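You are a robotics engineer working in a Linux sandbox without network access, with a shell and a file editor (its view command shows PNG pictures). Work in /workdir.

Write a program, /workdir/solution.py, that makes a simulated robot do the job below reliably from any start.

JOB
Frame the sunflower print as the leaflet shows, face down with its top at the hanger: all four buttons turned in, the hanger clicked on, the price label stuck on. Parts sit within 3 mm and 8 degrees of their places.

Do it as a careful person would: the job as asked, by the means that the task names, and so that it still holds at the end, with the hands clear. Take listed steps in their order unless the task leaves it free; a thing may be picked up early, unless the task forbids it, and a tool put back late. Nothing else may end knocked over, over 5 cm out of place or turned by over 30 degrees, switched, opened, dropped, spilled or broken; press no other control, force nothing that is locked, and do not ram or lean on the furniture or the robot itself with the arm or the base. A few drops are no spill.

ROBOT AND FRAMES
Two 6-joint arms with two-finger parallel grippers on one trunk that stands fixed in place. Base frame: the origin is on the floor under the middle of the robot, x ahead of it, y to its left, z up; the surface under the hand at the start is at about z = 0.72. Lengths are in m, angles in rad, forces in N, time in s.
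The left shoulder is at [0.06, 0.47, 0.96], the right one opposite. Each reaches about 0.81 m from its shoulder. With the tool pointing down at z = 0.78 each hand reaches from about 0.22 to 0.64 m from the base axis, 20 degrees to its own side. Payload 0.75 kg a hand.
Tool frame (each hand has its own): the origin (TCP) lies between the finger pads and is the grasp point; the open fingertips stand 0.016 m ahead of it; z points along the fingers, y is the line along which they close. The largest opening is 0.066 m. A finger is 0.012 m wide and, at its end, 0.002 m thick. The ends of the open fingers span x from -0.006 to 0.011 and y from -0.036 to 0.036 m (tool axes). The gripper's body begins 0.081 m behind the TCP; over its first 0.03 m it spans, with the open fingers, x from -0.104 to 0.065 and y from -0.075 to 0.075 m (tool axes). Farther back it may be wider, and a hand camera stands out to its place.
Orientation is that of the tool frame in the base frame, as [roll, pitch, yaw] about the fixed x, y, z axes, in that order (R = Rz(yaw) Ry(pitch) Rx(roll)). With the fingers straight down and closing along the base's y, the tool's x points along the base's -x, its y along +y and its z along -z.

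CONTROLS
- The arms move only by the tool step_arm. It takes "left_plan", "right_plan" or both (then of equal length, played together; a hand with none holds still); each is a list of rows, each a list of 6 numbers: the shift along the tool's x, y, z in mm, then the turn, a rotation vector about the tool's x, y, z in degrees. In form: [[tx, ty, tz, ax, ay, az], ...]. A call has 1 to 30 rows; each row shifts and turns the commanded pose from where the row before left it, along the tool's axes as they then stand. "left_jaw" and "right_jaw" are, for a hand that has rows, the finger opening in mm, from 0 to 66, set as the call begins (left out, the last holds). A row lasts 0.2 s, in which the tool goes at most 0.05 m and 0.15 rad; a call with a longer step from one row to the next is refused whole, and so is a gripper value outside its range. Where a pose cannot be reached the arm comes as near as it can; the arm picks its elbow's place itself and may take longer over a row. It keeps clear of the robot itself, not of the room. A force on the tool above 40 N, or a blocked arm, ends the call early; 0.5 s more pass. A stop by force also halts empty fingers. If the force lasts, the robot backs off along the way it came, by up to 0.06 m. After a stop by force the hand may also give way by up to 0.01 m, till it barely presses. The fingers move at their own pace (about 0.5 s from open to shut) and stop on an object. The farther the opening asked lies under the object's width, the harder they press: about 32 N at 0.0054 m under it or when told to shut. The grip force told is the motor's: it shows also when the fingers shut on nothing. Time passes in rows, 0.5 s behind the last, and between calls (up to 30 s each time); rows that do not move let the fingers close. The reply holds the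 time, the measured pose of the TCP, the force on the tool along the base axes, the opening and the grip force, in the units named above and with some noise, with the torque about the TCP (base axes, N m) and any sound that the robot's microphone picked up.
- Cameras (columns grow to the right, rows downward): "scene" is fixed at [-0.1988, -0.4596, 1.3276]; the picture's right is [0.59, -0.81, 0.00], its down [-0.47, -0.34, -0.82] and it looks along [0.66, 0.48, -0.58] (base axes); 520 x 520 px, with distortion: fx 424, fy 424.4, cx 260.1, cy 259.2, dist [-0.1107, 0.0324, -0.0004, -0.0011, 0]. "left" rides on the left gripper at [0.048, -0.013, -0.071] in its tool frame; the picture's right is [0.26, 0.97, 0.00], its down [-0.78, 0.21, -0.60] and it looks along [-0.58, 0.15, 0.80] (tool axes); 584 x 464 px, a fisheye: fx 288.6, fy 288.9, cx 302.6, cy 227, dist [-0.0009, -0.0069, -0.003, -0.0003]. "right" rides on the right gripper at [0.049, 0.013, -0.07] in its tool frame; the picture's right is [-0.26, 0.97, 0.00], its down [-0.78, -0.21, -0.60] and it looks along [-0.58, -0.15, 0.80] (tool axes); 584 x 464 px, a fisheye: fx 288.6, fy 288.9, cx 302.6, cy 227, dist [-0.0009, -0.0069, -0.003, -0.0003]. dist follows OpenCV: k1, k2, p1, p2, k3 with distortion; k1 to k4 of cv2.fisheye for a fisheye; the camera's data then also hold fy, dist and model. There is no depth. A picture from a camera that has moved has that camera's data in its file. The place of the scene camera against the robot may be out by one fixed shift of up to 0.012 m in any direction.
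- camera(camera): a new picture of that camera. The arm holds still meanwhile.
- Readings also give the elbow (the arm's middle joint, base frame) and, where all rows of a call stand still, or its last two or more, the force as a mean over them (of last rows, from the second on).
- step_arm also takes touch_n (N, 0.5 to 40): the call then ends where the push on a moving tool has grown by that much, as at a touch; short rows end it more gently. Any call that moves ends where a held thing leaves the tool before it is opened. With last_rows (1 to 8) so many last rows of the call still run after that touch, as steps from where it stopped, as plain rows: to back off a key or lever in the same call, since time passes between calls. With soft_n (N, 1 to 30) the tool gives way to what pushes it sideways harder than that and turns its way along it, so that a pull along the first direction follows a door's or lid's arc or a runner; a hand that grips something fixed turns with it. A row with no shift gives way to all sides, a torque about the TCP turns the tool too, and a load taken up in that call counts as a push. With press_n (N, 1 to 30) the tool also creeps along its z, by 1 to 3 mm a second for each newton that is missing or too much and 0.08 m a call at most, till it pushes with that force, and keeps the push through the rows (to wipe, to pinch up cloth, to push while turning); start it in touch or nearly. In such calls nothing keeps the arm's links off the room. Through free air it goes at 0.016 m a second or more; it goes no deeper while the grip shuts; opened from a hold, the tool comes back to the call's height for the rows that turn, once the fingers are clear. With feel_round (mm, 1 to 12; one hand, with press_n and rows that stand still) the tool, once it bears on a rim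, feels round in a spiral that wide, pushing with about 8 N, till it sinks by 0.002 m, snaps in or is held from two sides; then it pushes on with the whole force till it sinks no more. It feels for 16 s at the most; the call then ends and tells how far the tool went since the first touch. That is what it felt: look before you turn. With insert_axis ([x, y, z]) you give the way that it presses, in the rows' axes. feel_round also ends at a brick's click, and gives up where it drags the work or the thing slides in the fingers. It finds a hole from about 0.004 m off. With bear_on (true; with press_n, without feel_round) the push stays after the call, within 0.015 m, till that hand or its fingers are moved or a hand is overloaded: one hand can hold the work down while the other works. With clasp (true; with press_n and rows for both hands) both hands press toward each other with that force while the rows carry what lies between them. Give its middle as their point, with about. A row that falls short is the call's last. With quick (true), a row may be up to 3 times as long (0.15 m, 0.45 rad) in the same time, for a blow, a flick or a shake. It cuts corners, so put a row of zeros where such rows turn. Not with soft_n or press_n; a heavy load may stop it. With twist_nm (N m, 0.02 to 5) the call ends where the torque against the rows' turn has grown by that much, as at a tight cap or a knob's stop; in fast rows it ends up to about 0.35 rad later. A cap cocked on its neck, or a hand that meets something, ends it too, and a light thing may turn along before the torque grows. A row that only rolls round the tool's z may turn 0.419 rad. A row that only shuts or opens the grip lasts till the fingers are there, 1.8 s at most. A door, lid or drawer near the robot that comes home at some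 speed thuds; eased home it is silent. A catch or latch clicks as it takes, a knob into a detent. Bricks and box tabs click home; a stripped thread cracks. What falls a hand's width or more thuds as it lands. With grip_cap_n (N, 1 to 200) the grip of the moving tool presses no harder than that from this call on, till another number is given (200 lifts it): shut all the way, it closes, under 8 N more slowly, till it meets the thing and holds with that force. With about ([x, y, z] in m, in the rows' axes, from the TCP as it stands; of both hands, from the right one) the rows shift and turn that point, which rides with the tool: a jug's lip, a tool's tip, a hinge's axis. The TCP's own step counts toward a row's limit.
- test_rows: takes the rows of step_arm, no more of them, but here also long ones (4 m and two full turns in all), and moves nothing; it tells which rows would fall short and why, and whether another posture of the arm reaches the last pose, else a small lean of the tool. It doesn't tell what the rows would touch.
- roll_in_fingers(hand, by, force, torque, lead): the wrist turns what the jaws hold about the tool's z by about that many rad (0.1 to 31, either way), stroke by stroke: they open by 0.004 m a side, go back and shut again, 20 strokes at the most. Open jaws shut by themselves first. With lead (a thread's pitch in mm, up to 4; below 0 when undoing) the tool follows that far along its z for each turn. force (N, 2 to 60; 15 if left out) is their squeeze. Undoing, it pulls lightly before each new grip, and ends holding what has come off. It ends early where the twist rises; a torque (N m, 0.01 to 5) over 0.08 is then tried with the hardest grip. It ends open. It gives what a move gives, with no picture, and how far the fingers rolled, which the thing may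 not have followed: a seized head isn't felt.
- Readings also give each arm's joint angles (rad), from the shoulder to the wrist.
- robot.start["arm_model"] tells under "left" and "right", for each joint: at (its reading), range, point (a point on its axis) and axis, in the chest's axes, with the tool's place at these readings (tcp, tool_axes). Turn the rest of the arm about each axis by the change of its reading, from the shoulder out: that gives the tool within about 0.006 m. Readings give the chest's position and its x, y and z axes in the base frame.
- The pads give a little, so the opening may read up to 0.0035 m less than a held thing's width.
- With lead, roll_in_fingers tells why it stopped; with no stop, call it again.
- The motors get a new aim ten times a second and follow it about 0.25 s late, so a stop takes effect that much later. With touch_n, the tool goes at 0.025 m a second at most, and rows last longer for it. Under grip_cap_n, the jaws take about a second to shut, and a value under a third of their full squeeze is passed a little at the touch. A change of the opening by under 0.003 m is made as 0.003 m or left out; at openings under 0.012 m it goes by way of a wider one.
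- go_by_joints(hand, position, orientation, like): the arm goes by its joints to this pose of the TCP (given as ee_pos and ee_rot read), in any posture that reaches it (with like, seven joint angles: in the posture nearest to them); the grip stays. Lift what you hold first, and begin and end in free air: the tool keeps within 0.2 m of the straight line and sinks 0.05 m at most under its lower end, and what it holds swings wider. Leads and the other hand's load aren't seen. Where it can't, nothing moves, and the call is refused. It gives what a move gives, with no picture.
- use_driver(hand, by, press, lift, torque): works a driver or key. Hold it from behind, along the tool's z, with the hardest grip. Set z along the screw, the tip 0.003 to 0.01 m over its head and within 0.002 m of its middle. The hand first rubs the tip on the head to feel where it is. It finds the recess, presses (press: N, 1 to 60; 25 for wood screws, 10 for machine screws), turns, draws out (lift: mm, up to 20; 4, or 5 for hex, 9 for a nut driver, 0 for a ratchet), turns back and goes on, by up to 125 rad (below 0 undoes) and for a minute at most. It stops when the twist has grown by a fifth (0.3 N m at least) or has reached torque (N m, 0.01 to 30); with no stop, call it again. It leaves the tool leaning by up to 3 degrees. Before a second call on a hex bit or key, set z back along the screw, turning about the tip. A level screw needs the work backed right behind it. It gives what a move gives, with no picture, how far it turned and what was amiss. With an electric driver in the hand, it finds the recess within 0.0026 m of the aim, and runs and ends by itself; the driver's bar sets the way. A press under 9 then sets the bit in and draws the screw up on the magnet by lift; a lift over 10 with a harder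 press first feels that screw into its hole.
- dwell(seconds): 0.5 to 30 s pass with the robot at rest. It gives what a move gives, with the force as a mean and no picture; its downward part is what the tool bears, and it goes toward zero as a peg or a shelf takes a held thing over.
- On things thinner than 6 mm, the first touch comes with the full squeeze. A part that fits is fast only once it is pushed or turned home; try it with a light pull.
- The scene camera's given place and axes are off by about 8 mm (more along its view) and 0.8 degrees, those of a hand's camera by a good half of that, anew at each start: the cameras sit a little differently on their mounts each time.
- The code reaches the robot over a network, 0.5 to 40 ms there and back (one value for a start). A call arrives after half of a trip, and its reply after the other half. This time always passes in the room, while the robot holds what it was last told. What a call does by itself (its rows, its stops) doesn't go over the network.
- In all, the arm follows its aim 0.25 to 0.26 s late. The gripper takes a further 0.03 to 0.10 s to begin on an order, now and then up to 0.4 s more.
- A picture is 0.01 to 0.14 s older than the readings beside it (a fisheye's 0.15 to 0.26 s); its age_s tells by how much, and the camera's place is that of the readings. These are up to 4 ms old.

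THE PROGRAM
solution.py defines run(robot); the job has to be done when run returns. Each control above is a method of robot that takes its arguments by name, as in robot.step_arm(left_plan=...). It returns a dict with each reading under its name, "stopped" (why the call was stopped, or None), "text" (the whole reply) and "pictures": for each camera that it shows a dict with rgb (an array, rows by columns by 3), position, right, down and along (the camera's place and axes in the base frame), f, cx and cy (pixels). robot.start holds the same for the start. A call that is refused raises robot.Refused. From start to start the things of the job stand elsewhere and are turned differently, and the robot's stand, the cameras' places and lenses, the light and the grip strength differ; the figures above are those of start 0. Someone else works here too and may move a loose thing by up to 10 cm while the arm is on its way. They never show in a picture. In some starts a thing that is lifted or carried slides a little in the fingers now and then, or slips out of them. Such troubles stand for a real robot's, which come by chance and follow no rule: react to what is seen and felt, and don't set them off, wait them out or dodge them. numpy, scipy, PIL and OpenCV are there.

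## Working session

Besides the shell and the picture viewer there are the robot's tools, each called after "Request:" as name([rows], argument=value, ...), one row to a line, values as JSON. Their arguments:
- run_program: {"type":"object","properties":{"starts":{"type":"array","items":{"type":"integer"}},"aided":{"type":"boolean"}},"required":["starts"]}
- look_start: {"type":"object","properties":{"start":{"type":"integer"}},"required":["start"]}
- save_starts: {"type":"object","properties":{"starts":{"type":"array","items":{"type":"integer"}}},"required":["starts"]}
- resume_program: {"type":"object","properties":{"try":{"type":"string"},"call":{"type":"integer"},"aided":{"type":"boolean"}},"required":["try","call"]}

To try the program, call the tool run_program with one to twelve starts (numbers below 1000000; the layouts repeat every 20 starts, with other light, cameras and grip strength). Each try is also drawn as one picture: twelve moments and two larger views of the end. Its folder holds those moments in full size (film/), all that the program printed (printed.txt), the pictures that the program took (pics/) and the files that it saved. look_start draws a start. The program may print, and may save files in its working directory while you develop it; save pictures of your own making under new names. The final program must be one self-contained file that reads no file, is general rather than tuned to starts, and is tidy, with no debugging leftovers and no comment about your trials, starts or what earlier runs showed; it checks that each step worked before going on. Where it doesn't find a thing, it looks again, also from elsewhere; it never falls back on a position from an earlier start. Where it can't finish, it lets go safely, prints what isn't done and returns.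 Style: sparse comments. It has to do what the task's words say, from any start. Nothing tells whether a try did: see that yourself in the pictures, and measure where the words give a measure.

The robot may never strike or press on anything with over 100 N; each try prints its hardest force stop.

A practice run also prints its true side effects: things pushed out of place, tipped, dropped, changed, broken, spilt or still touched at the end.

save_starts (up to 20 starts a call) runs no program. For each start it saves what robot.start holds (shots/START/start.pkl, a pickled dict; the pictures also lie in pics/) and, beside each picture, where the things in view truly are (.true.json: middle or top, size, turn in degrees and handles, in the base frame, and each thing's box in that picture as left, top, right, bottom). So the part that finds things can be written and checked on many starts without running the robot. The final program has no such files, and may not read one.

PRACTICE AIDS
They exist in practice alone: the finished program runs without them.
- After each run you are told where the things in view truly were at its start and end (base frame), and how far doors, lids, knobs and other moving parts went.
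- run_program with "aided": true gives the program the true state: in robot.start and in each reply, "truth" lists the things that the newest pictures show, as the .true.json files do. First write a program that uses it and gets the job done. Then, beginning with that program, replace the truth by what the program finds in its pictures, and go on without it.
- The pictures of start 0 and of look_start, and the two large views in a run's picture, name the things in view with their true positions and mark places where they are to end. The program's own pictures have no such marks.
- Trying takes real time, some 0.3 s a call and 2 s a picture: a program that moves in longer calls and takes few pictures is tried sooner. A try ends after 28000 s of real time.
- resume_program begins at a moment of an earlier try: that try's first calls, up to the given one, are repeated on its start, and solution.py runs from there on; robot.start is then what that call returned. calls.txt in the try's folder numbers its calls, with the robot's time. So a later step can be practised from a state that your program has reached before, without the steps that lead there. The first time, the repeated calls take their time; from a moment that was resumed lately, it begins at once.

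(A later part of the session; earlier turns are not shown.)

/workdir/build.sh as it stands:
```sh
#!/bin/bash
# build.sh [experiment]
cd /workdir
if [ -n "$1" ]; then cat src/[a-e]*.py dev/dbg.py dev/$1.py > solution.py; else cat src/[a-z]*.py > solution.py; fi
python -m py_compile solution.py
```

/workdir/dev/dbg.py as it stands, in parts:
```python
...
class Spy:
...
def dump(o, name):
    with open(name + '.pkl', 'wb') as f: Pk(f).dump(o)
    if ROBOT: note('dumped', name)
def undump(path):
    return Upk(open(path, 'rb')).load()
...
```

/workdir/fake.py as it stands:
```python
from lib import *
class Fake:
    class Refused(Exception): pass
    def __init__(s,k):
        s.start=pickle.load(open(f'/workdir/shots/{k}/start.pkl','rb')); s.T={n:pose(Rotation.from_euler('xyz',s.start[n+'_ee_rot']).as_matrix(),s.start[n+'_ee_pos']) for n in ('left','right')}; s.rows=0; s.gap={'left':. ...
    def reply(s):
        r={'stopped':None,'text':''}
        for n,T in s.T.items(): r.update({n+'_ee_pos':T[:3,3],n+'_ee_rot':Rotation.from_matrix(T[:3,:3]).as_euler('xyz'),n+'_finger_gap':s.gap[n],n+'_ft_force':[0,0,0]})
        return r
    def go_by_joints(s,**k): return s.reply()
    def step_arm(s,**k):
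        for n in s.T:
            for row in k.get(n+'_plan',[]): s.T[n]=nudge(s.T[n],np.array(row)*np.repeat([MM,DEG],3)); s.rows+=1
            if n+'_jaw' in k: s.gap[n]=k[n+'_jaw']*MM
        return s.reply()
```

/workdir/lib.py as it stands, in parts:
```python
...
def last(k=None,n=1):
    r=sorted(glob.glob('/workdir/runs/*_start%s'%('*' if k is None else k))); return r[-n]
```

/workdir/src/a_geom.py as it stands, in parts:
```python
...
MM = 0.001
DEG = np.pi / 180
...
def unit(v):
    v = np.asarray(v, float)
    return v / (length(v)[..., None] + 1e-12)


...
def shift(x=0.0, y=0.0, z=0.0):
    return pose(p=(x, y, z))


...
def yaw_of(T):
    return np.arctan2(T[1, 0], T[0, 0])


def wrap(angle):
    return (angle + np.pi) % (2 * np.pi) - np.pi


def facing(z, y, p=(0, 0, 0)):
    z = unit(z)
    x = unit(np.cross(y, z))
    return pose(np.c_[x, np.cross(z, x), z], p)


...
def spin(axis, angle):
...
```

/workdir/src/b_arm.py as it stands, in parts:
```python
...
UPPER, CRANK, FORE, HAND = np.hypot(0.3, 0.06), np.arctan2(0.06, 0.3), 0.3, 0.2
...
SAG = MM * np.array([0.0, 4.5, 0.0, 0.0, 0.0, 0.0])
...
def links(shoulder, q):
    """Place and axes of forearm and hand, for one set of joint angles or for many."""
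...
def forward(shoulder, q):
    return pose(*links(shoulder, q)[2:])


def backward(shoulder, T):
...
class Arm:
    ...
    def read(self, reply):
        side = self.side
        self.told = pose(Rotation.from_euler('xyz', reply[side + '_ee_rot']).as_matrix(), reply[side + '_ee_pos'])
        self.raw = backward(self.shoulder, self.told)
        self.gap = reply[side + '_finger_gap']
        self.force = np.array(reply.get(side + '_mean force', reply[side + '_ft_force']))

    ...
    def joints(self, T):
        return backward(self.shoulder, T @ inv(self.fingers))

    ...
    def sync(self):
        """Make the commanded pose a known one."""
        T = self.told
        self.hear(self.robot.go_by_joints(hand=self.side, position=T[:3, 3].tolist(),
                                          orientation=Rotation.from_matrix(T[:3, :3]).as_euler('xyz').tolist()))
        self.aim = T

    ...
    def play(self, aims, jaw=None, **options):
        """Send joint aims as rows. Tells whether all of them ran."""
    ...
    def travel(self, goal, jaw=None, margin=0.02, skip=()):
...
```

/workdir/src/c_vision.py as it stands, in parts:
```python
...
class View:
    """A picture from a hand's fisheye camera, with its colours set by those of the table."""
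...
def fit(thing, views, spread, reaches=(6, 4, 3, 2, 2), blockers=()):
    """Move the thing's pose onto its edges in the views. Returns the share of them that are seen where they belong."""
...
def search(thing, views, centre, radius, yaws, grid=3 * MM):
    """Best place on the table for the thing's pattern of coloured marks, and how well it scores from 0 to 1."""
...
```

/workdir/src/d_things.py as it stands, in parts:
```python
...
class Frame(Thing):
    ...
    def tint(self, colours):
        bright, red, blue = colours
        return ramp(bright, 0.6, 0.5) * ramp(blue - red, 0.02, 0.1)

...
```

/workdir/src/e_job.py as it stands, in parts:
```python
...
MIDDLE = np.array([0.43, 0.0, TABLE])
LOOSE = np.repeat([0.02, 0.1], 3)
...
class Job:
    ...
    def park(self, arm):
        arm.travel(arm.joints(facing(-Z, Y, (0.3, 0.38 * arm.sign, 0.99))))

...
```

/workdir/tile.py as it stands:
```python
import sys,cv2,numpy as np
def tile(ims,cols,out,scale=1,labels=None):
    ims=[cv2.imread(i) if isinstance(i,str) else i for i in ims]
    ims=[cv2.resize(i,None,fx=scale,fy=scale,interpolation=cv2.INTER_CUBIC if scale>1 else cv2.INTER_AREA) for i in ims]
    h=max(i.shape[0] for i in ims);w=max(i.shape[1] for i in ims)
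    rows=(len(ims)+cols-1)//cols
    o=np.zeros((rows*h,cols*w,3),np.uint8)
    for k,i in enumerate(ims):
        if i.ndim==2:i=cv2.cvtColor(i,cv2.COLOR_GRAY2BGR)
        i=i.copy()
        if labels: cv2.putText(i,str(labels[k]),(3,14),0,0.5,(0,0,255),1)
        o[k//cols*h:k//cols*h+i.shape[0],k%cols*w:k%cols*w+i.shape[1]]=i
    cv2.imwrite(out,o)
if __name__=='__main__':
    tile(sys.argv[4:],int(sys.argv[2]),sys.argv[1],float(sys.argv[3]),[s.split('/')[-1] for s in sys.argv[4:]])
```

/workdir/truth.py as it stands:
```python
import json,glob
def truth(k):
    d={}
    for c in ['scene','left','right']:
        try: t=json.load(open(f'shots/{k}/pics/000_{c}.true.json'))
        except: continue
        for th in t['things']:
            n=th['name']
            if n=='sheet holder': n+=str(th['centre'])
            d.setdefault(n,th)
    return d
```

View /workdir/v/a.png

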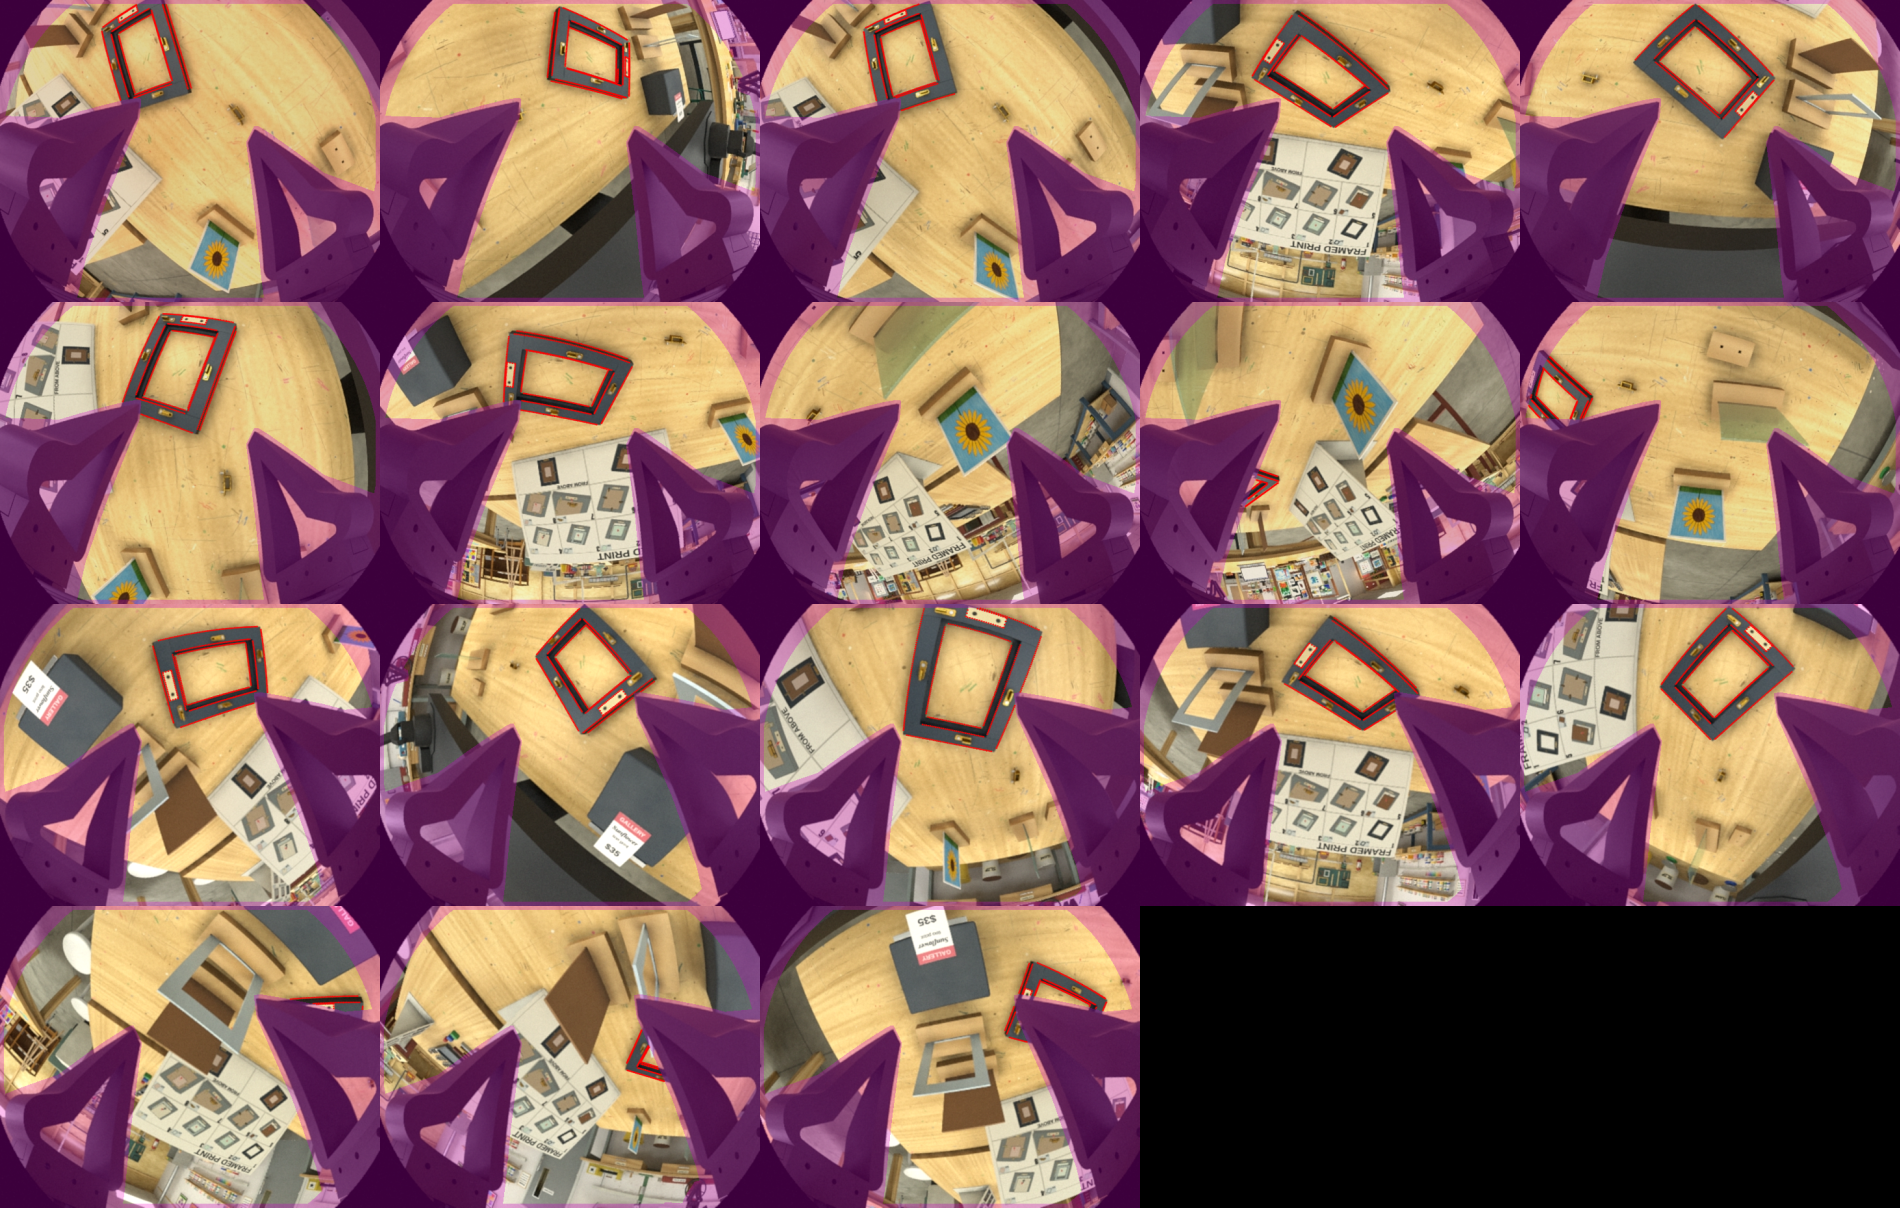

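```bash
cd /workdir; sed -i 's/return ramp(bright, 0.6, 0.5) \* ramp(blue - red, 0.02, 0.1)/return ramp(bright, 0.68, 0.55) * ramp(blue - red, -0.3, -0.15)/' src/d_things.py
python - <<'E'
import sys; sys.path.insert(0,'/workdir')
from fake import *
from truth import truth
for k in range(20):
    f=Fake(k); job=Job(f); 
    for arm in job.arms:
        v=View(arm,f.start['pictures'][arm.side]); s,job.frame.pose=search(job.frame,[v],MIDDLE,.18,np.arange(0,360,5)*DEG,4*MM); sh=fit(job.frame,[v],LOOSE,(12,8,5,3,2,1.5)); t=truth(k)['picture frame']
        print(k,'%.2f %.2f'%(s,sh),((job.frame.centre-t['centre'])[:2]*1000).round(),round(wrap(yaw_of(job.frame.pose)-t['yaw']*DEG)/DEG),end=' | ')
    print()
L=undump(last(6)+'/lags.pkl')+undump(last(0)+'/lags.pkl')
print(np.array([(l[3]-(l[2][-1]+SAG))*np.sign(l[2][-2]-l[2][-1]) for l in L if np.abs(l[2][-1]-l[2][-2]).max()<.03])[:14]/MM)
E
./build.sh s1
```

```text
0 0.87 0.85 [20. -1.] 1 | 0 0.76 0.77 [-2.  3.] 0 | 
1 0.80 0.87 [11. -3.] 4 | 1 0.96 0.98 [-11. -14.] -176 | 
2 0.82 0.80 [-0. 18.] 0 | 2 1.00 0.98 [20. 33.] -90 | 
3 0.86 0.92 [0. 4.] -4 | 3 0.94 0.41 [57. 78.] -85 | 
4 0.82 0.92 [-15. -18.] 4 | 4 0.83 0.96 [-14. -12.] 2 | 
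5 0.87 0.93 [ 15. -24.] -3 | 5 0.95 0.96 [-7.  7.] -179 | 
6 0.88 0.99 [22.  1.] 0 | 6 0.89 0.97 [-21.   7.] 1 | 
7 0.80 0.64 [ 8. 16.] 180 | 7 0.76 0.72 [ 1. -4.] -1 | 
8 0.86 0.84 [ 4. 13.] 4 | 8 0.85 0.99 [15. 28.] -2 | 
9 0.84 0.88 [-34.  -3.] -4 | 9 0.87 0.83 [-93.  63.] 179 | 
10 0.85 0.81 [-21. -17.] 0 | 10 0.87 0.92 [-22. -10.] 2 | 
11 0.85 0.70 [ 2. 15.] 179 | 11 0.88 0.86 [-9.  4.] -2 | 
12 0.84 0.82 [-15. -21.] -2 | 12 0.83 0.82 [ 6. -2.] -1 | 
13 0.87 0.64 [-2. -2.] 178 | 13 0.91 0.89 [-11.  -4.] 0 | 
14 0.88 0.84 [-2. 14.] 3 | 14 0.00 0.10 [   4. -253.] -177 | 
15 0.88 0.05 [120. -63.] 35 | 15 0.88 0.92 [-2.  1.] -5 | 
16 0.81 0.81 [-8. 26.] 1 | 16 0.97 0.99 [-9. 13.] 0 | 
17 0.85 0.75 [-4.  7.] -180 | 17 0.86 0.59 [-64.  67.] -170 | 
18 0.84 0.84 [ 17. -10.] 6 | 18 0.97 0.90 [20. 23.] -4 | 
19 0.84 0.82 [ 2. 11.] -1 | 19 0.88 0.88 [-22.   5.] -178 | 
[[  3.9412 -10.1403  -1.0046   4.5982  -4.1434   6.6821]
 [ -0.9651 -29.4167  -2.8476  -1.7016  -4.3109   8.0794]
 [ -2.3194 -15.2845   6.8546  -1.0152   2.2475   0.553 ]
 [  3.2251  16.6338  -3.048    6.1858   1.8777   0.043 ]
 [  2.0483  16.2293   2.3515  -0.1685  -7.2514  -0.1217]
 [ -0.0132 -23.1992  -3.5865   0.1001   0.1348   0.2352]
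 [  1.0301 -21.6423   8.9041  -8.5883   2.3061   3.0168]
 [  4.8764  14.2055  -8.0111   0.5323  -0.1277  -4.4375]
 [ -5.0167 -11.6714   6.0517   5.2154  -2.5611  -8.9042]
 [ -4.166    9.8655  -4.7391  -9.3865  -8.4106  -9.6181]
 [  2.8798 -14.9782  -9.0737  -1.4239   1.8615  -0.8414]
 [ -5.0697  -3.8551   8.7408   2.5462  -2.0629  -7.9822]
 [ -0.0971  11.9771  -2.3041   0.63    -5.4724  -3.0431]
 [  2.8844 -10.9233   3.4332  -1.9754   1.7017  -2.048 ]]
```

```bash
cd /workdir; python - <<'E'
from lib import *
L=undump(last(6)+'/lags.pkl')+undump(last(0)+'/lags.pkl')
for s,q0,a,q,F in L:
    g=a[-1]+SAG; d=np.sign(a[-2]-a[-1]); sh=np.array([0,0,0]); r=np.hypot(*(forward(sh,g)[:3,3]-0.1*forward(sh,g)[:3,2])[:2])
    print(s[0],'r%.2f'%r,' '.join('%s%5.1f'%('+' if x>0 else '-',e)+' ' for x,e in zip(d,(q-g)/MM)),len(a))
E
```

```text
r r0.26 - -3.9  - 10.1  + -1.0  +  4.6  -  4.1  - -6.7  13
l r0.44 + -1.0  - 29.4  + -2.8  -  1.7  -  4.3  - -8.1  17
l r0.39 + -2.3  - 15.3  +  6.9  -  1.0  - -2.2  - -0.6  20
l r0.53 - -3.2  + 16.6  -  3.0  +  6.2  +  1.9  +  0.0  26
l r0.57 - -2.0  + 16.2  - -2.4  + -0.2  -  7.3  -  0.1  15
l r0.58 + -0.0  - 23.2  -  3.6  +  0.1  - -0.1  +  0.2  35
l r0.46 +  1.0  - 21.6  +  8.9  -  8.6  - -2.3  - -3.0  43
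l r0.57 - -4.9  + 14.2  -  8.0  +  0.5  + -0.1  + -4.4  27
l r0.32 + -5.0  - 11.7  +  6.1  +  5.2  -  2.6  + -8.9  28
l r0.38 + -4.2  +  9.9  -  4.7  -  9.4  -  8.4  + -9.6  20
l r0.34 - -2.9  - 15.0  -  9.1  -  1.4  +  1.9  -  0.8  23
l r0.26 + -5.1  -  3.9  +  8.7  +  2.5  -  2.1  + -8.0  10
r r0.38 + -0.1  + 12.0  -  2.3  +  0.6  -  5.5  + -3.0  13
r r0.35 - -2.9  - 10.9  +  3.4  + -2.0  - -1.7  + -2.0  19
r r0.54 + -0.4  + 22.3  - -2.0  - -0.1  +  3.7  -  0.6  43
r r0.44 +  2.0  - 22.8  +  4.3  -  0.1  - -1.2  +  4.6  24
r r0.49 -  1.7  + 14.3  -  4.0  +  4.6  +  6.1  -  1.1  23
r r0.31 -  2.4  -  4.9  +  8.8  - -0.7  -  1.4  +  3.6  23
r r0.37 - -0.6  +  6.9  -  6.8  + -5.9  -  4.0  -  6.6  21
r r0.34 +  0.2  -  9.4  -  4.5  +  3.1  +  1.7  +  2.0  23
r r0.26 -  1.0  -  2.1  +  8.6  - -4.7  -  0.1  -  4.4  10
r r0.26 - -1.2  - 10.5  +  2.1  - -1.7  - -1.3  -  4.8  11
l r0.44 +  3.1  - 21.7  + -1.5  - -1.6  -  7.1  - -2.5  15
l r0.45 +  2.0  + 13.1  +  0.8  - -1.2  -  1.5  - -1.2  20
l r0.56 - -1.3  + 17.0  -  2.7  +  5.2  +  4.8  + -1.5  22
l r0.55 - -2.3  - 28.8  + 11.5  +  0.1  - -2.3  + -1.9  15
l r0.55 +  2.2  - 34.0  +  4.7  + -1.2  - -0.9  + -0.7  35
l r0.32 + -0.6  -  8.3  +  3.7  + -4.1  -  1.7  - -3.7  32
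l r0.37 + -1.5  +  9.7  - 10.7  -  5.5  -  3.3  + -9.6  20
l r0.35 - -0.2  + 11.4  -  7.8  - -4.1  +  0.5  -  2.7  23
l r0.26 +  0.9  - 11.6  + -1.1  + -0.2  - -1.1  +  5.7  10
r r0.41 +  1.9  +  9.8  - 10.6  + -3.1  -  2.9  +  3.7  14
r r0.37 - -1.5  - 16.6  +  2.4  + -7.1  - -0.9  +  6.5  19
r r0.53 +  2.1  + 19.7  - -2.2  - -6.9  +  7.5  - -1.0  31
r r0.46 +  0.9  - 28.4  +  2.7  - -0.2  - -2.7  + -0.9  19
r r0.51 - -1.3  + 15.9  -  9.4  +  5.8  +  1.6  - -1.2  23
r r0.32 -  2.8  - 15.1  +  5.2  - -9.3  - -1.8  + 13.5  25
r r0.38 -  1.1  +  6.7  - 11.8  + -2.8  +  0.2  -  3.9  24
r r0.34 +  1.8  - 14.8  -  7.9  + -3.0  + -0.0  + -0.7  23
r r0.26 -  4.9  -  9.0  +  2.2  - -1.5  +  2.3  -  5.4  10
```

```bash
cd /workdir; cat > dev/s2.py <<'E'
def run(robot):
    robot = Spy(robot); job = Job(robot); D=[]; rng=np.random.default_rng(0)
    for a in job.arms: a.sync()
    job.park(job.right); job.park(job.left)
    for arm in job.arms:
        s=arm.sign
        for T in [facing(-Z,Y,(.3,.35*s,.95)),facing(-Z,Y,(.4,.05*s,.95)),facing((1,0,-.55),Z*s,(.38,0,.98)),facing((.5,-.5*s,-.7),Y,(.5,-.05*s,.95))]:
            q=arm.joints(T); arm.travel(q)
            for k in range(8):
                d=(rng.choice([-1,1],6) if k%2==0 else -d); a=backward(arm.shoulder,arm.aim); b=q+d*np.array([.02,.04,.025,.02,.02,.02]); n=12 if k<4 else 4
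                q0=arm.q
                arm.play(list(np.linspace(a,b,n+1)[1:])+[b]); D.append((arm.side,b,np.sign(b-a)*(np.abs(b-a)>.01),arm.q-b,n,arm.force,arm.q-q0))
        job.park(arm)
    dump(D,'fric')
E
./build.sh s2
```

```text
(no output)
```

Request:
run_program(starts=[0,13,27])

```text
start 0: the program ran to its end; ended at 206 s after 78 calls; force stops 0; side effects: none; picture: runs/010_start0/film.png
truly, at the start (base frame, m): picture frame middle [0.453, -0.057, 0.728], turned -94.0 degrees; glass pane middle [0.439, 0.305, 0.802], turned -77.0 degrees; window mat middle [0.488, -0.243, 0.802], turned -73.0 degrees; sunflower print middle [0.637, 0.324, 0.802], turned -94.0 degrees; backing board middle [0.593, -0.299, 0.802], turned -93.0 degrees; price label middle [0.278, -0.319, 0.795], turned -69.0 degrees; picture hanger middle [0.364, 0.143, 0.725], turned 173.0 degrees; label feeder middle [0.32, -0.303, 0.757], turned -69.0 degrees; left turn button middle [0.459, 0.003, 0.741], turned to 0.0 degrees (shut 0.0, open 90.0); top turn button middle [0.364, -0.103, 0.741], turned to 0.0 degrees (shut 0.0, open 90.0); sheet holder middle [0.486, -0.244, 0.731], turned -73.0 degrees; right turn button middle [0.447, -0.117, 0.741], turned to 0.0 degrees (shut 0.0, open 90.0); hanger block middle [0.34, 0.29, 0.729], turned -90.0 degrees; sheet holder middle [0.593, -0.299, 0.731], turned -93.0 degrees; bottom turn button middle [0.539, -0.043, 0.741], turned to 0.0 degrees (shut 0.0, open 90.0); sheet holder middle [0.44, 0.305, 0.731], turned -77.0 degrees
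truly, at the end (base frame, m): picture frame middle [0.453, -0.057, 0.728], turned -94.0 degrees; glass pane middle [0.439, 0.305, 0.802], turned -77.0 degrees; window mat middle [0.488, -0.243, 0.802], turned -73.0 degrees; sunflower print middle [0.637, 0.324, 0.802], turned -94.0 degrees; backing board middle [0.593, -0.299, 0.802], turned -93.0 degrees; price label middle [0.278, -0.319, 0.795], turned -69.0 degrees; picture hanger middle [0.364, 0.143, 0.725], turned 173.0 degrees; label feeder middle [0.32, -0.303, 0.757], turned -69.0 degrees; hanger block middle [0.34, 0.29, 0.729], turned -90.0 degrees; sheet holder middle [0.44, 0.305, 0.731], turned -77.0 degrees; sheet holder middle [0.486, -0.244, 0.731], turned -73.0 degrees; top turn button middle [0.364, -0.103, 0.741], turned to 0.0 degrees (shut 0.0, open 90.0); right turn button middle [0.447, -0.117, 0.741], turned to 0.0 degrees (shut 0.0, open 90.0); sheet holder middle [0.593, -0.299, 0.731], turned -93.0 degrees; sheet holder middle [0.639, 0.324, 0.731], turned -94.0 degrees
truly, parts that move: left turn button turns from 0 (shut) to 90 (open) degrees: 0 at the start, 0 to 0 on the way, 0 at the end; top turn button turns from 0 (shut) to 90 (open) degrees: 0 at the start, 0 to 0 on the way, 0 at the end; right turn button turns from 0 (shut) to 90 (open) degrees: 0 at the start, 0 to 0 on the way, 0 at the end; bottom turn button turns from 0 (shut) to 90 (open) degrees: 0 at the start, 0 to 0 on the way, 0 at the end

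start 13: the program ran to its end; ended at 209 s after 78 calls; force stops 0; side effects: none; picture: runs/010_start13/film.png
truly, at the start (base frame, m): picture frame middle [0.389, -0.051, 0.728], turned -92.0 degrees; glass pane middle [0.464, 0.325, 0.802], turned -95.0 degrees; window mat middle [0.522, -0.261, 0.802], turned -108.0 degrees; sunflower print middle [0.587, 0.413, 0.802], turned -66.0 degrees; backing board middle [0.68, -0.268, 0.802], turned -79.0 degrees; price label middle [0.297, -0.309, 0.795], turned -60.0 degrees; picture hanger middle [0.408, 0.113, 0.725], turned -155.0 degrees; left turn button middle [0.393, 0.009, 0.741], turned to 0.0 degrees (shut 0.0, open 90.0); label feeder middle [0.337, -0.286, 0.757], turned -60.0 degrees; bottom turn button middle [0.475, -0.034, 0.741], turned to 0.0 degrees (shut 0.0, open 90.0); top turn button middle [0.301, -0.101, 0.741], turned to 0.0 degrees (shut 0.0, open 90.0); right turn button middle [0.385, -0.112, 0.741], turned to 0.0 degrees (shut 0.0, open 90.0); sheet holder middle [0.521, -0.261, 0.731], turned -108.0 degrees; hanger block middle [0.34, 0.34, 0.729], turned -90.0 degrees; sheet holder middle [0.466, 0.325, 0.731], turned -95.0 degrees; framing leaflet middle [0.725, 0.045, 0.853], turned -90.0 degrees
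truly, at the end (base frame, m): picture frame middle [0.389, -0.051, 0.728], turned -92.0 degrees; glass pane middle [0.464, 0.325, 0.802], turned -95.0 degrees; window mat middle [0.522, -0.261, 0.802], turned -108.0 degrees; sunflower print middle [0.587, 0.413, 0.802], turned -66.0 degrees; backing board middle [0.68, -0.268, 0.802], turned -79.0 degrees; price label middle [0.297, -0.309, 0.795], turned -60.0 degrees; picture hanger middle [0.408, 0.113, 0.725], turned -155.0 degrees; label feeder middle [0.337, -0.286, 0.757], turned -60.0 degrees; hanger block middle [0.34, 0.34, 0.729], turned -90.0 degrees; sheet holder middle [0.466, 0.325, 0.731], turned -95.0 degrees; sheet holder middle [0.521, -0.261, 0.731], turned -108.0 degrees; top turn button middle [0.301, -0.101, 0.741], turned to 0.0 degrees (shut 0.0, open 90.0); right turn button middle [0.385, -0.112, 0.741], turned to 0.0 degrees (shut 0.0, open 90.0); sheet holder middle [0.588, 0.414, 0.731], turned -66.0 degrees
truly, parts that move: left turn button turns from 0 (shut) to 90 (open) degrees: 0 at the start, 0 to 0 on the way, 0 at the end; bottom turn button turns from 0 (shut) to 90 (open) degrees: 0 at the start, 0 to 0 on the way, 0 at the end; top turn button turns from 0 (shut) to 90 (open) degrees: 0 at the start, 0 to 0 on the way, 0 at the end; right turn button turns from 0 (shut) to 90 (open) degrees: 0 at the start, 0 to 0 on the way, 0 at the end

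start 27: the program ran to its end; ended at 211 s after 78 calls; force stops 0; side effects: none; picture: runs/010_start27/film.png
truly, at the start (base frame, m): picture frame middle [0.476, 0.002, 0.728], turned -82.0 degrees; glass pane middle [0.496, 0.304, 0.802], turned -83.0 degrees; window mat middle [0.516, -0.334, 0.802], turned -114.0 degrees; sunflower print middle [0.634, 0.315, 0.802], turned -107.0 degrees; backing board middle [0.732, -0.311, 0.802], turned -99.0 degrees; price label middle [0.31, -0.364, 0.795], turned -81.0 degrees; picture hanger middle [0.311, 0.279, 0.725], turned -180.0 degrees; left turn button middle [0.47, 0.062, 0.741], turned to 0.0 degrees (shut 0.0, open 90.0); top turn button middle [0.398, -0.061, 0.741], turned to 0.0 degrees (shut 0.0, open 90.0); hanger block middle [0.39, 0.24, 0.729], turned -90.0 degrees; right turn button middle [0.482, -0.058, 0.741], turned to 0.0 degrees (shut 0.0, open 90.0); bottom turn button middle [0.558, 0.033, 0.741], turned to 0.0 degrees (shut 0.0, open 90.0); sheet holder middle [0.497, 0.304, 0.731], turned -83.0 degrees
truly, at the end (base frame, m): picture frame middle [0.476, 0.002, 0.728], turned -82.0 degrees; glass pane middle [0.496, 0.304, 0.802], turned -83.0 degrees; window mat middle [0.516, -0.334, 0.802], turned -114.0 degrees; sunflower print middle [0.634, 0.315, 0.802], turned -107.0 degrees; backing board middle [0.732, -0.311, 0.802], turned -99.0 degrees; price label middle [0.31, -0.364, 0.795], turned -81.0 degrees; picture hanger middle [0.311, 0.279, 0.725], turned -180.0 degrees; label feeder middle [0.355, -0.357, 0.757], turned -81.0 degrees; hanger block middle [0.39, 0.24, 0.729], turned -90.0 degrees; sheet holder middle [0.497, 0.304, 0.731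], turned -83.0 degrees; sheet holder middle [0.515, -0.333, 0.731], turned -114.0 degrees; top turn button middle [0.398, -0.061, 0.741], turned to 0.0 degrees (shut 0.0, open 90.0); sheet holder middle [0.635, 0.314, 0.731], turned -107.0 degrees; left turn button middle [0.47, 0.062, 0.741], turned to 0.0 degrees (shut 0.0, open 90.0); right turn button middle [0.482, -0.058, 0.741], turned to 0.0 degrees (shut 0.0, open 90.0)
truly, parts that move: left turn button turns from 0 (shut) to 90 (open) degrees: 0 at the start, 0 to 0 on the way, 0 at the end; top turn button turns from 0 (shut) to 90 (open) degrees: 0 at the start, 0 to 0 on the way, 0 at the end; right turn button turns from 0 (shut) to 90 (open) degrees: 0 at the start, 0 to 0 on the way, 0 at the end; bottom turn button turns from 0 (shut) to 90 (open) degrees: 0 at the start, 0 to 0 on the way, 0 at the end
```

```bash
cd /workdir; cat > t5.py <<'E'
from lib import *
def grav(q):
    S=np.zeros(3); fore,e,R,t=links(S,q); w=e+FORE*fore[:,2]; A=spin(2,q[0]); C=fore@spin(2,q[3])
    m=[(0.8,.65*e),(0.75,e+.55*(w-e)),(0.85,w+R@[-0.008,0,0.085])]
    ax=[(A[:,2],S,0),(A[:,1],S,0),(A[:,1],e,1),(fore[:,2],w,2),(C[:,1],w,2),(R[:,2],w,2)]
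    return np.array([sum(a@np.cross(p-o,[0,0,-9.8*k]) for k,p in m[i:]) for a,o,i in ax])
for k in (0,13,27):
  D=undump(f'runs/010_start{k}/fric.pkl')
  for side in ('left','right'):
    d=[x for x in D if x[0]==side]; G=np.array([grav(x[1]) for x in d]); s=np.array([x[2] for x in d]); e=np.array([x[3] for x in d])/MM; n=np.array([x[4] for x in d])
    out=''
    for j in range(6):
        ok=s[:,j]!=0
        if j in (1,2,4): A=np.c_[G[:,j],-s[:,j]*(np.abs(G[:,j]) if j==1 else 1)]
        else: A=np.c_[G[:,j] if j==3 else np.ones(len(G)),-s[:,j]]
        x=np.linalg.lstsq(A[ok],e[ok,j],rcond=None)[0]; r=e[:,j]-A@x
        out+='| %5.1f %4.1f ±%.1f '%(*x,r[ok].std())
    print(k,side[0],out)
print(G[::8].round(2))
for x in d: print(x[4],' '.join('%2d %5.1f |'%(a,b) for a,b in zip(x[2],x[3]/MM)),x[5])
E
python t5.py
```

```text
0 l |  -2.6  2.1 ±1.5 |   3.2  2.6 ±4.1 |   1.6  6.7 ±6.6 |   9.9  0.6 ±3.1 |  -1.2  3.5 ±3.8 |  -0.7  1.9 ±4.1 
0 r |  -0.6  2.8 ±1.6 |   3.7  2.6 ±4.7 |   0.5  6.2 ±5.2 |  19.6  1.0 ±2.8 |   9.5  4.1 ±3.0 |  -1.3  3.0 ±5.0 
13 l |  -1.5  3.1 ±1.5 |   3.4  2.7 ±3.4 |   1.7  6.4 ±4.3 |   7.7  1.9 ±2.6 |   4.0  3.0 ±3.7 |  -1.2  2.0 ±3.2 
13 r |  -1.0  2.4 ±1.0 |   3.5  2.6 ±3.7 |  -0.3  7.6 ±5.0 |  20.3  2.0 ±3.3 |  24.8  3.9 ±3.0 |  -2.5  3.9 ±6.0 
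27 l |  -1.8  2.5 ±1.5 |   3.3  2.5 ±3.9 |   1.4  7.0 ±4.6 |   9.0  1.7 ±3.4 |   4.9  2.6 ±2.7 |   0.8  1.8 ±4.2 
27 r |  -1.0  2.3 ±2.1 |   3.7  2.7 ±4.6 |  -0.5  7.1 ±5.5 |  17.1  2.2 ±3.2 |  16.7  2.6 ±3.6 |  -2.5  2.6 ±4.9 
[[ 0.    3.2   3.63  0.02  0.12  0.  ]
 [ 0.    8.58  3.75  0.07  0.04 -0.  ]
 [ 0.    8.02  3.83  0.54 -0.03 -0.06]
 [ 0.    9.16  4.24  0.09  0.55  0.03]]
12 -1   4.9 | -1  28.1 | -1  10.9 |  1  -4.0 | -1   4.2 |  1  -0.1 | [-0.3  1.4 -5.6]
12  1  -2.6 |  1   0.8 |  1  -1.7 | -1   1.1 |  1  -2.7 | -1   3.8 | [1.3 0.2 4.2]
12 -1   3.3 | -1  27.9 |  0   2.7 |  1  -2.3 | -1   2.2 |  0  -0.2 | [ 5.4  3.3 -1.2]
12  1  -0.5 |  1  -2.6 | -1  14.9 | -1   1.8 |  1  -4.7 |  1   0.5 | [-7.2 -4.7 -3.8]
4  0  -1.0 | -1  28.9 |  1  -6.7 |  0  -0.2 |  0   2.5 | -1   0.8 | [8.3 4.4 0.1]
4 -1   2.4 |  1  -4.6 | -1  18.5 |  1  -3.0 | -1   2.1 |  1  -0.9 | [-7.  -2.6 -1. ]
4  1   2.8 |  0   2.1 |  1  -4.9 | -1   1.0 |  1  -1.6 | -1   8.2 | [1.6 0.1 2.7]
4 -1   0.1 | -1  29.8 | -1  12.4 |  1   1.4 | -1   5.6 |  1 -11.9 | [ 0.9  2.1 -4.8]
12  1  -4.0 | -1  49.7 |  1  -5.6 | -1   7.1 |  1   2.1 | -1   2.9 | [ 6.1  7.4 -1.7]
12 -1   2.2 |  1   8.5 | -1   1.7 |  1  -2.5 | -1   6.5 |  1  -5.5 | [-4.2 -5.7  0.6]
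12  1  -5.0 |  0  15.3 |  1  -9.8 | -1   4.3 |  1   3.1 |  0   0.0 | [1.9 0.5 1.8]
12 -1  -1.6 | -1  53.5 | -1  -2.4 |  1   1.1 | -1  10.4 | -1   0.1 | [ 8.3 10.3 -0.7]
4  1  -5.4 |  0  50.8 |  1  -8.3 |  0   2.2 |  0   6.5 |  0   0.7 | [13.2 16.1  2.8]
4 -1   0.4 |  1  12.9 | -1   0.5 | -1   4.0 |  1   5.9 |  1  -5.6 | [-11.5 -12.7  -2.9]
4  1  -6.0 | -1  58.0 |  1 -14.1 |  1  -2.4 |  0   4.9 |  0  -2.2 | [11.6 14.3  0.9]
4 -1  -1.5 |  1   8.4 | -1   3.9 | -1   7.0 | -1  11.3 | -1   2.3 | [-10.2 -11.5  -1.4]
12 -1   0.9 | -1  51.9 | -1   2.6 |  1   7.7 | -1   4.5 | -1  -6.9 | [-0.3  1.7 -5.2]
12  1  -3.9 |  1   4.1 |  1  -7.5 | -1  11.0 |  1  -1.6 |  1  -7.2 | [1.9 2.5 2.8]
12 -1  -0.8 | -1  49.0 |  0  -5.2 |  1   9.0 | -1  -0.6 |  0  -9.1 | [ 2.1  9.7 -3.3]
12  1  -4.6 |  1   6.0 | -1   9.6 | -1   9.5 |  1  -2.5 | -1  -0.1 | [ -3.  -13.4   0.7]
4  0  -3.4 |  0   7.2 |  0   6.2 |  0   9.3 |  0  -0.1 |  1 -12.7 | [ -2.4 -12.6  -0.3]
4 -1   1.8 | -1  47.1 |  1  -2.8 |  1   1.3 | -1   2.4 | -1   3.2 | [ 4.7 14.2 -2.1]
4  0  -0.8 |  0  45.0 | -1   5.3 |  0   8.1 |  0   0.4 |  1 -15.8 | [-1.1 -2.5 -4.9]
4  1  -4.3 |  1   9.0 |  1 -13.2 | -1  11.2 |  1  -0.9 | -1  -2.1 | [0.8 1.5 3.4]
12 -1   0.4 | -1  60.4 | -1   3.4 |  1  -1.5 |  1   7.2 |  1   0.8 | [ 1.3  2.  -5.1]
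12  1  -5.3 |  1  14.0 |  1 -16.1 | -1  10.4 | -1  13.6 | -1  -4.9 | [1.9 3.1 5.1]
12  0  -1.8 |  0  19.2 | -1  -6.2 |  0   7.6 |  0  15.5 |  1  -4.3 | [-6.3 -7.9  1.5]
12 -1   2.0 | -1  57.6 |  1  -8.1 |  1   7.6 |  1  -2.5 | -1  -6.0 | [12.5 15.4 -1.5]
4  1  -2.2 |  1  12.5 |  0  -5.1 |  0  -4.3 |  0   9.4 |  0   5.2 | [-3.  -3.9  2.5]
4 -1   3.1 | -1  56.7 | -1   3.2 | -1   3.1 | -1  14.3 |  1   1.4 | [-0.2  0.1 -5.2]
4  0   0.6 |  1   8.9 |  0   4.9 |  1   6.3 |  1   8.9 |  0  -4.5 | [-12.1 -14.   -0.9]
4  1  -2.3 | -1  59.5 |  1 -13.6 | -1   8.4 | -1  12.4 | -1   0.8 | [12.5 16.6 -0.4]
```

```bash
cd /workdir; cat > t6.py <<'E'
exec(open('t5.py').read().split('for k in')[0])
d=sum((undump(f'runs/010_start{k}/fric.pkl') for k in (0,13,27)),[])
def Jinv(q):
    S=np.zeros(3);T=forward(S,q); return (backward(S,shift(z=-1e-4)@T)-q)/1e-4
def Jr(q):
    S=np.zeros(3);T=forward(S,q); return (backward(S,shift(*(unit(T[:3,3]*[1,1,0])*1e-4))@T)-q)/1e-4
G=np.array([grav(x[1]) for x in d]); s=np.array([x[2] for x in d]); e=np.array([x[3] for x in d])/MM; V=np.array([Jinv(x[1]) for x in d]); side=np.array([1 if x[0]=='left' else -1 for x in d]); mv=np.array([x[6] for x in d])/MM
for j in range(6):
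    ok=(s[:,j]!=0)&(mv[:,j]*s[:,j]>3)
    for name,A in [('G',np.c_[G[:,j],-s[:,j],-s[:,j]*np.abs(G[:,j]),np.ones(len(G))]),('G+V',np.c_[G[:,j],-s[:,j],-s[:,j]*np.abs(G[:,j]),V[:,j]]),('G+G2',np.c_[G[:,j],-s[:,j],G[:,1],np.ones(len(G))]),('G+V+side',np.c_[G[:,j],-s[:,j],V[:,j],side,np.ones(len(G))])]:
        x=np.linalg.lstsq(A[ok],e[ok,j],rcond=1e-4)[0]; r=e[:,j]-A@x; print(j,name,x.round(1),'%.1f'%r[ok].std(),end=' | ')
    print()
for i in range(8):
    m=np.array([(k%64)//8==i for k in range(len(d))]); print(d[i*8][1].round(2),' '.join('%5.1f/%4.1f'%((np.mean(e[m&(s[:,j]<0),j])+np.mean(e[m&(s[:,j]>0),j]))/2,(np.mean(e[m&(s[:,j]<0),j])-np.mean(e[m&(s[:,j]>0),j]))/2) for j in range(6)),G[i*8].round(2)[1:],V[i*8].round(1)[1:5])
E
python t6.py
```

```text
0 G [ 0.   2.5  0.  -1.4] 1.7 | 0 G+V [ 0.   2.5  0.  -0. ] 1.7 | 0 G+G2 [ 0.   2.5 -0.1 -0.9] 1.7 | 0 G+V+side [ 0.   2.5 -0.  -0.5 -1.4] 1.7 | 
1 G [3.1 9.3 1.5 2.8] 3.2 | 1 G+V [3.3 9.6 1.5 1.1] 3.2 | 1 G+G2 [ 1.6 20.   1.6  1.6] 4.7 | 1 G+V+side [ 3.3 20.1  0.6 -1.   0.3] 4.6 | 
2 G [-5.9 14.2 -1.9 25.2] 6.0 | 2 G+V [ 0.1  7.8 -0.3  1.1] 6.2 | 2 G+G2 [-3.4  6.8 -0.3 18. ] 6.0 | 2 G+V+side [-6.5  7.1  0.6  3.3 26.2] 5.0 | 
3 G [14.2  1.5  0.6  1.4] 3.2 | 3 G+V [17.6  1.6  0.6  1.5] 3.2 | 3 G+G2 [14.1  1.6  0.3 -0.8] 3.1 | 3 G+V+side [16.3  1.6  0.4  0.5  1.4] 3.2 | 
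4 G [7.9 3.  1.2 0.7] 4.3 | 4 G+V [ 8.2  3.   1.1 -0.2] 4.3 | 4 G+G2 [ 7.4  3.3  0.1 -0.2] 4.3 | 4 G+V+side [ 8.6  3.3  0.4 -2.2  1.7] 3.7 | 
5 G [ 75.8   3.2 -19.7  -1.2] 4.0 | 5 G+V [ 36.9   3.2 -18.4  -1.1] 3.9 | 5 G+G2 [77.2  2.7 -0.2  0.1] 4.0 | 5 G+V+side [20.2  2.8 -1.9 -1.1 -1.2] 3.9 | 
[-0.44 -0.18  2.22 -0.02  1.15 -0.48]  -1.9/ 2.2  12.8/12.8   6.9/ 7.6   0.8/ 2.0  -1.2/ 3.5  -1.8/ 1.7 [ 3.43  3.35 -0.02  0.03  0.  ] [ 1.6  2.1 -0.  -3.7]
[-0.91  0.75  0.89 -0.02  1.59 -0.87]  -1.0/ 2.6  26.0/21.2   9.8/ 5.9   0.1/ 1.9  -2.8/ 2.5  -1.4/ 3.3 [ 8.83  3.69 -0.04 -0.02  0.  ] [ 0.3  2.8  0.  -3.1]
[-1.29  0.6   1.39  1.14  1.13 -0.17]  -1.7/ 2.7  26.2/20.4   4.4/ 7.4  -5.4/ 1.1   1.0/ 2.6   2.8/ 1.4 [ 8.18  3.61 -0.51 -0.11  0.06] [ 1.4  1.1  1.1 -1. ]
[-0.91  0.69  1.05  0.15  0.59 -0.77]  -3.4/ 2.6  31.9/22.4   3.1/ 7.0   1.1/ 1.0   1.6/ 3.6  -1.7/ 1.8 [ 9.13  4.21 -0.1   0.54 -0.03] [ 0.7  2.1  0.6 -2.8]
[ 0.44 -0.26  2.17  0.02  1.15  0.48]  -0.4/ 1.7  12.9/14.4   4.0/ 8.8  -0.6/ 0.9   2.4/ 3.8   1.0/ 4.5 [3.2  3.63 0.02 0.12 0.  ] [ 1.2  2.5  0.  -3.6]
[ 0.91  0.67  0.89 -0.02  1.59  0.87]  -1.2/ 2.9  31.7/21.4  -2.0/ 4.6   1.4/ 3.1   4.8/ 4.5   0.1/ 3.9 [ 8.58  3.75  0.07  0.04 -0.  ] [-0.1  3.5  0.  -3.4]
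[ 1.25  0.52  1.34 -1.14  1.13  0.17]  -1.6/ 2.6  27.6/20.8  -0.5/ 7.9   9.8/ 2.7   0.3/ 2.9  -7.6/ 3.5 [ 8.02  3.83  0.54 -0.03 -0.06] [ 1.   1.7 -1.2 -1.1]
[ 0.87  0.69  1.   -0.11  0.63  0.81]  -0.2/ 2.6  33.2/23.4  -2.5/ 6.5   3.8/ 0.7   9.0/ 4.6  -1.1/ 1.7 [9.16 4.24 0.09 0.55 0.03] [ 0.5  2.4 -0.4 -2.9]
```

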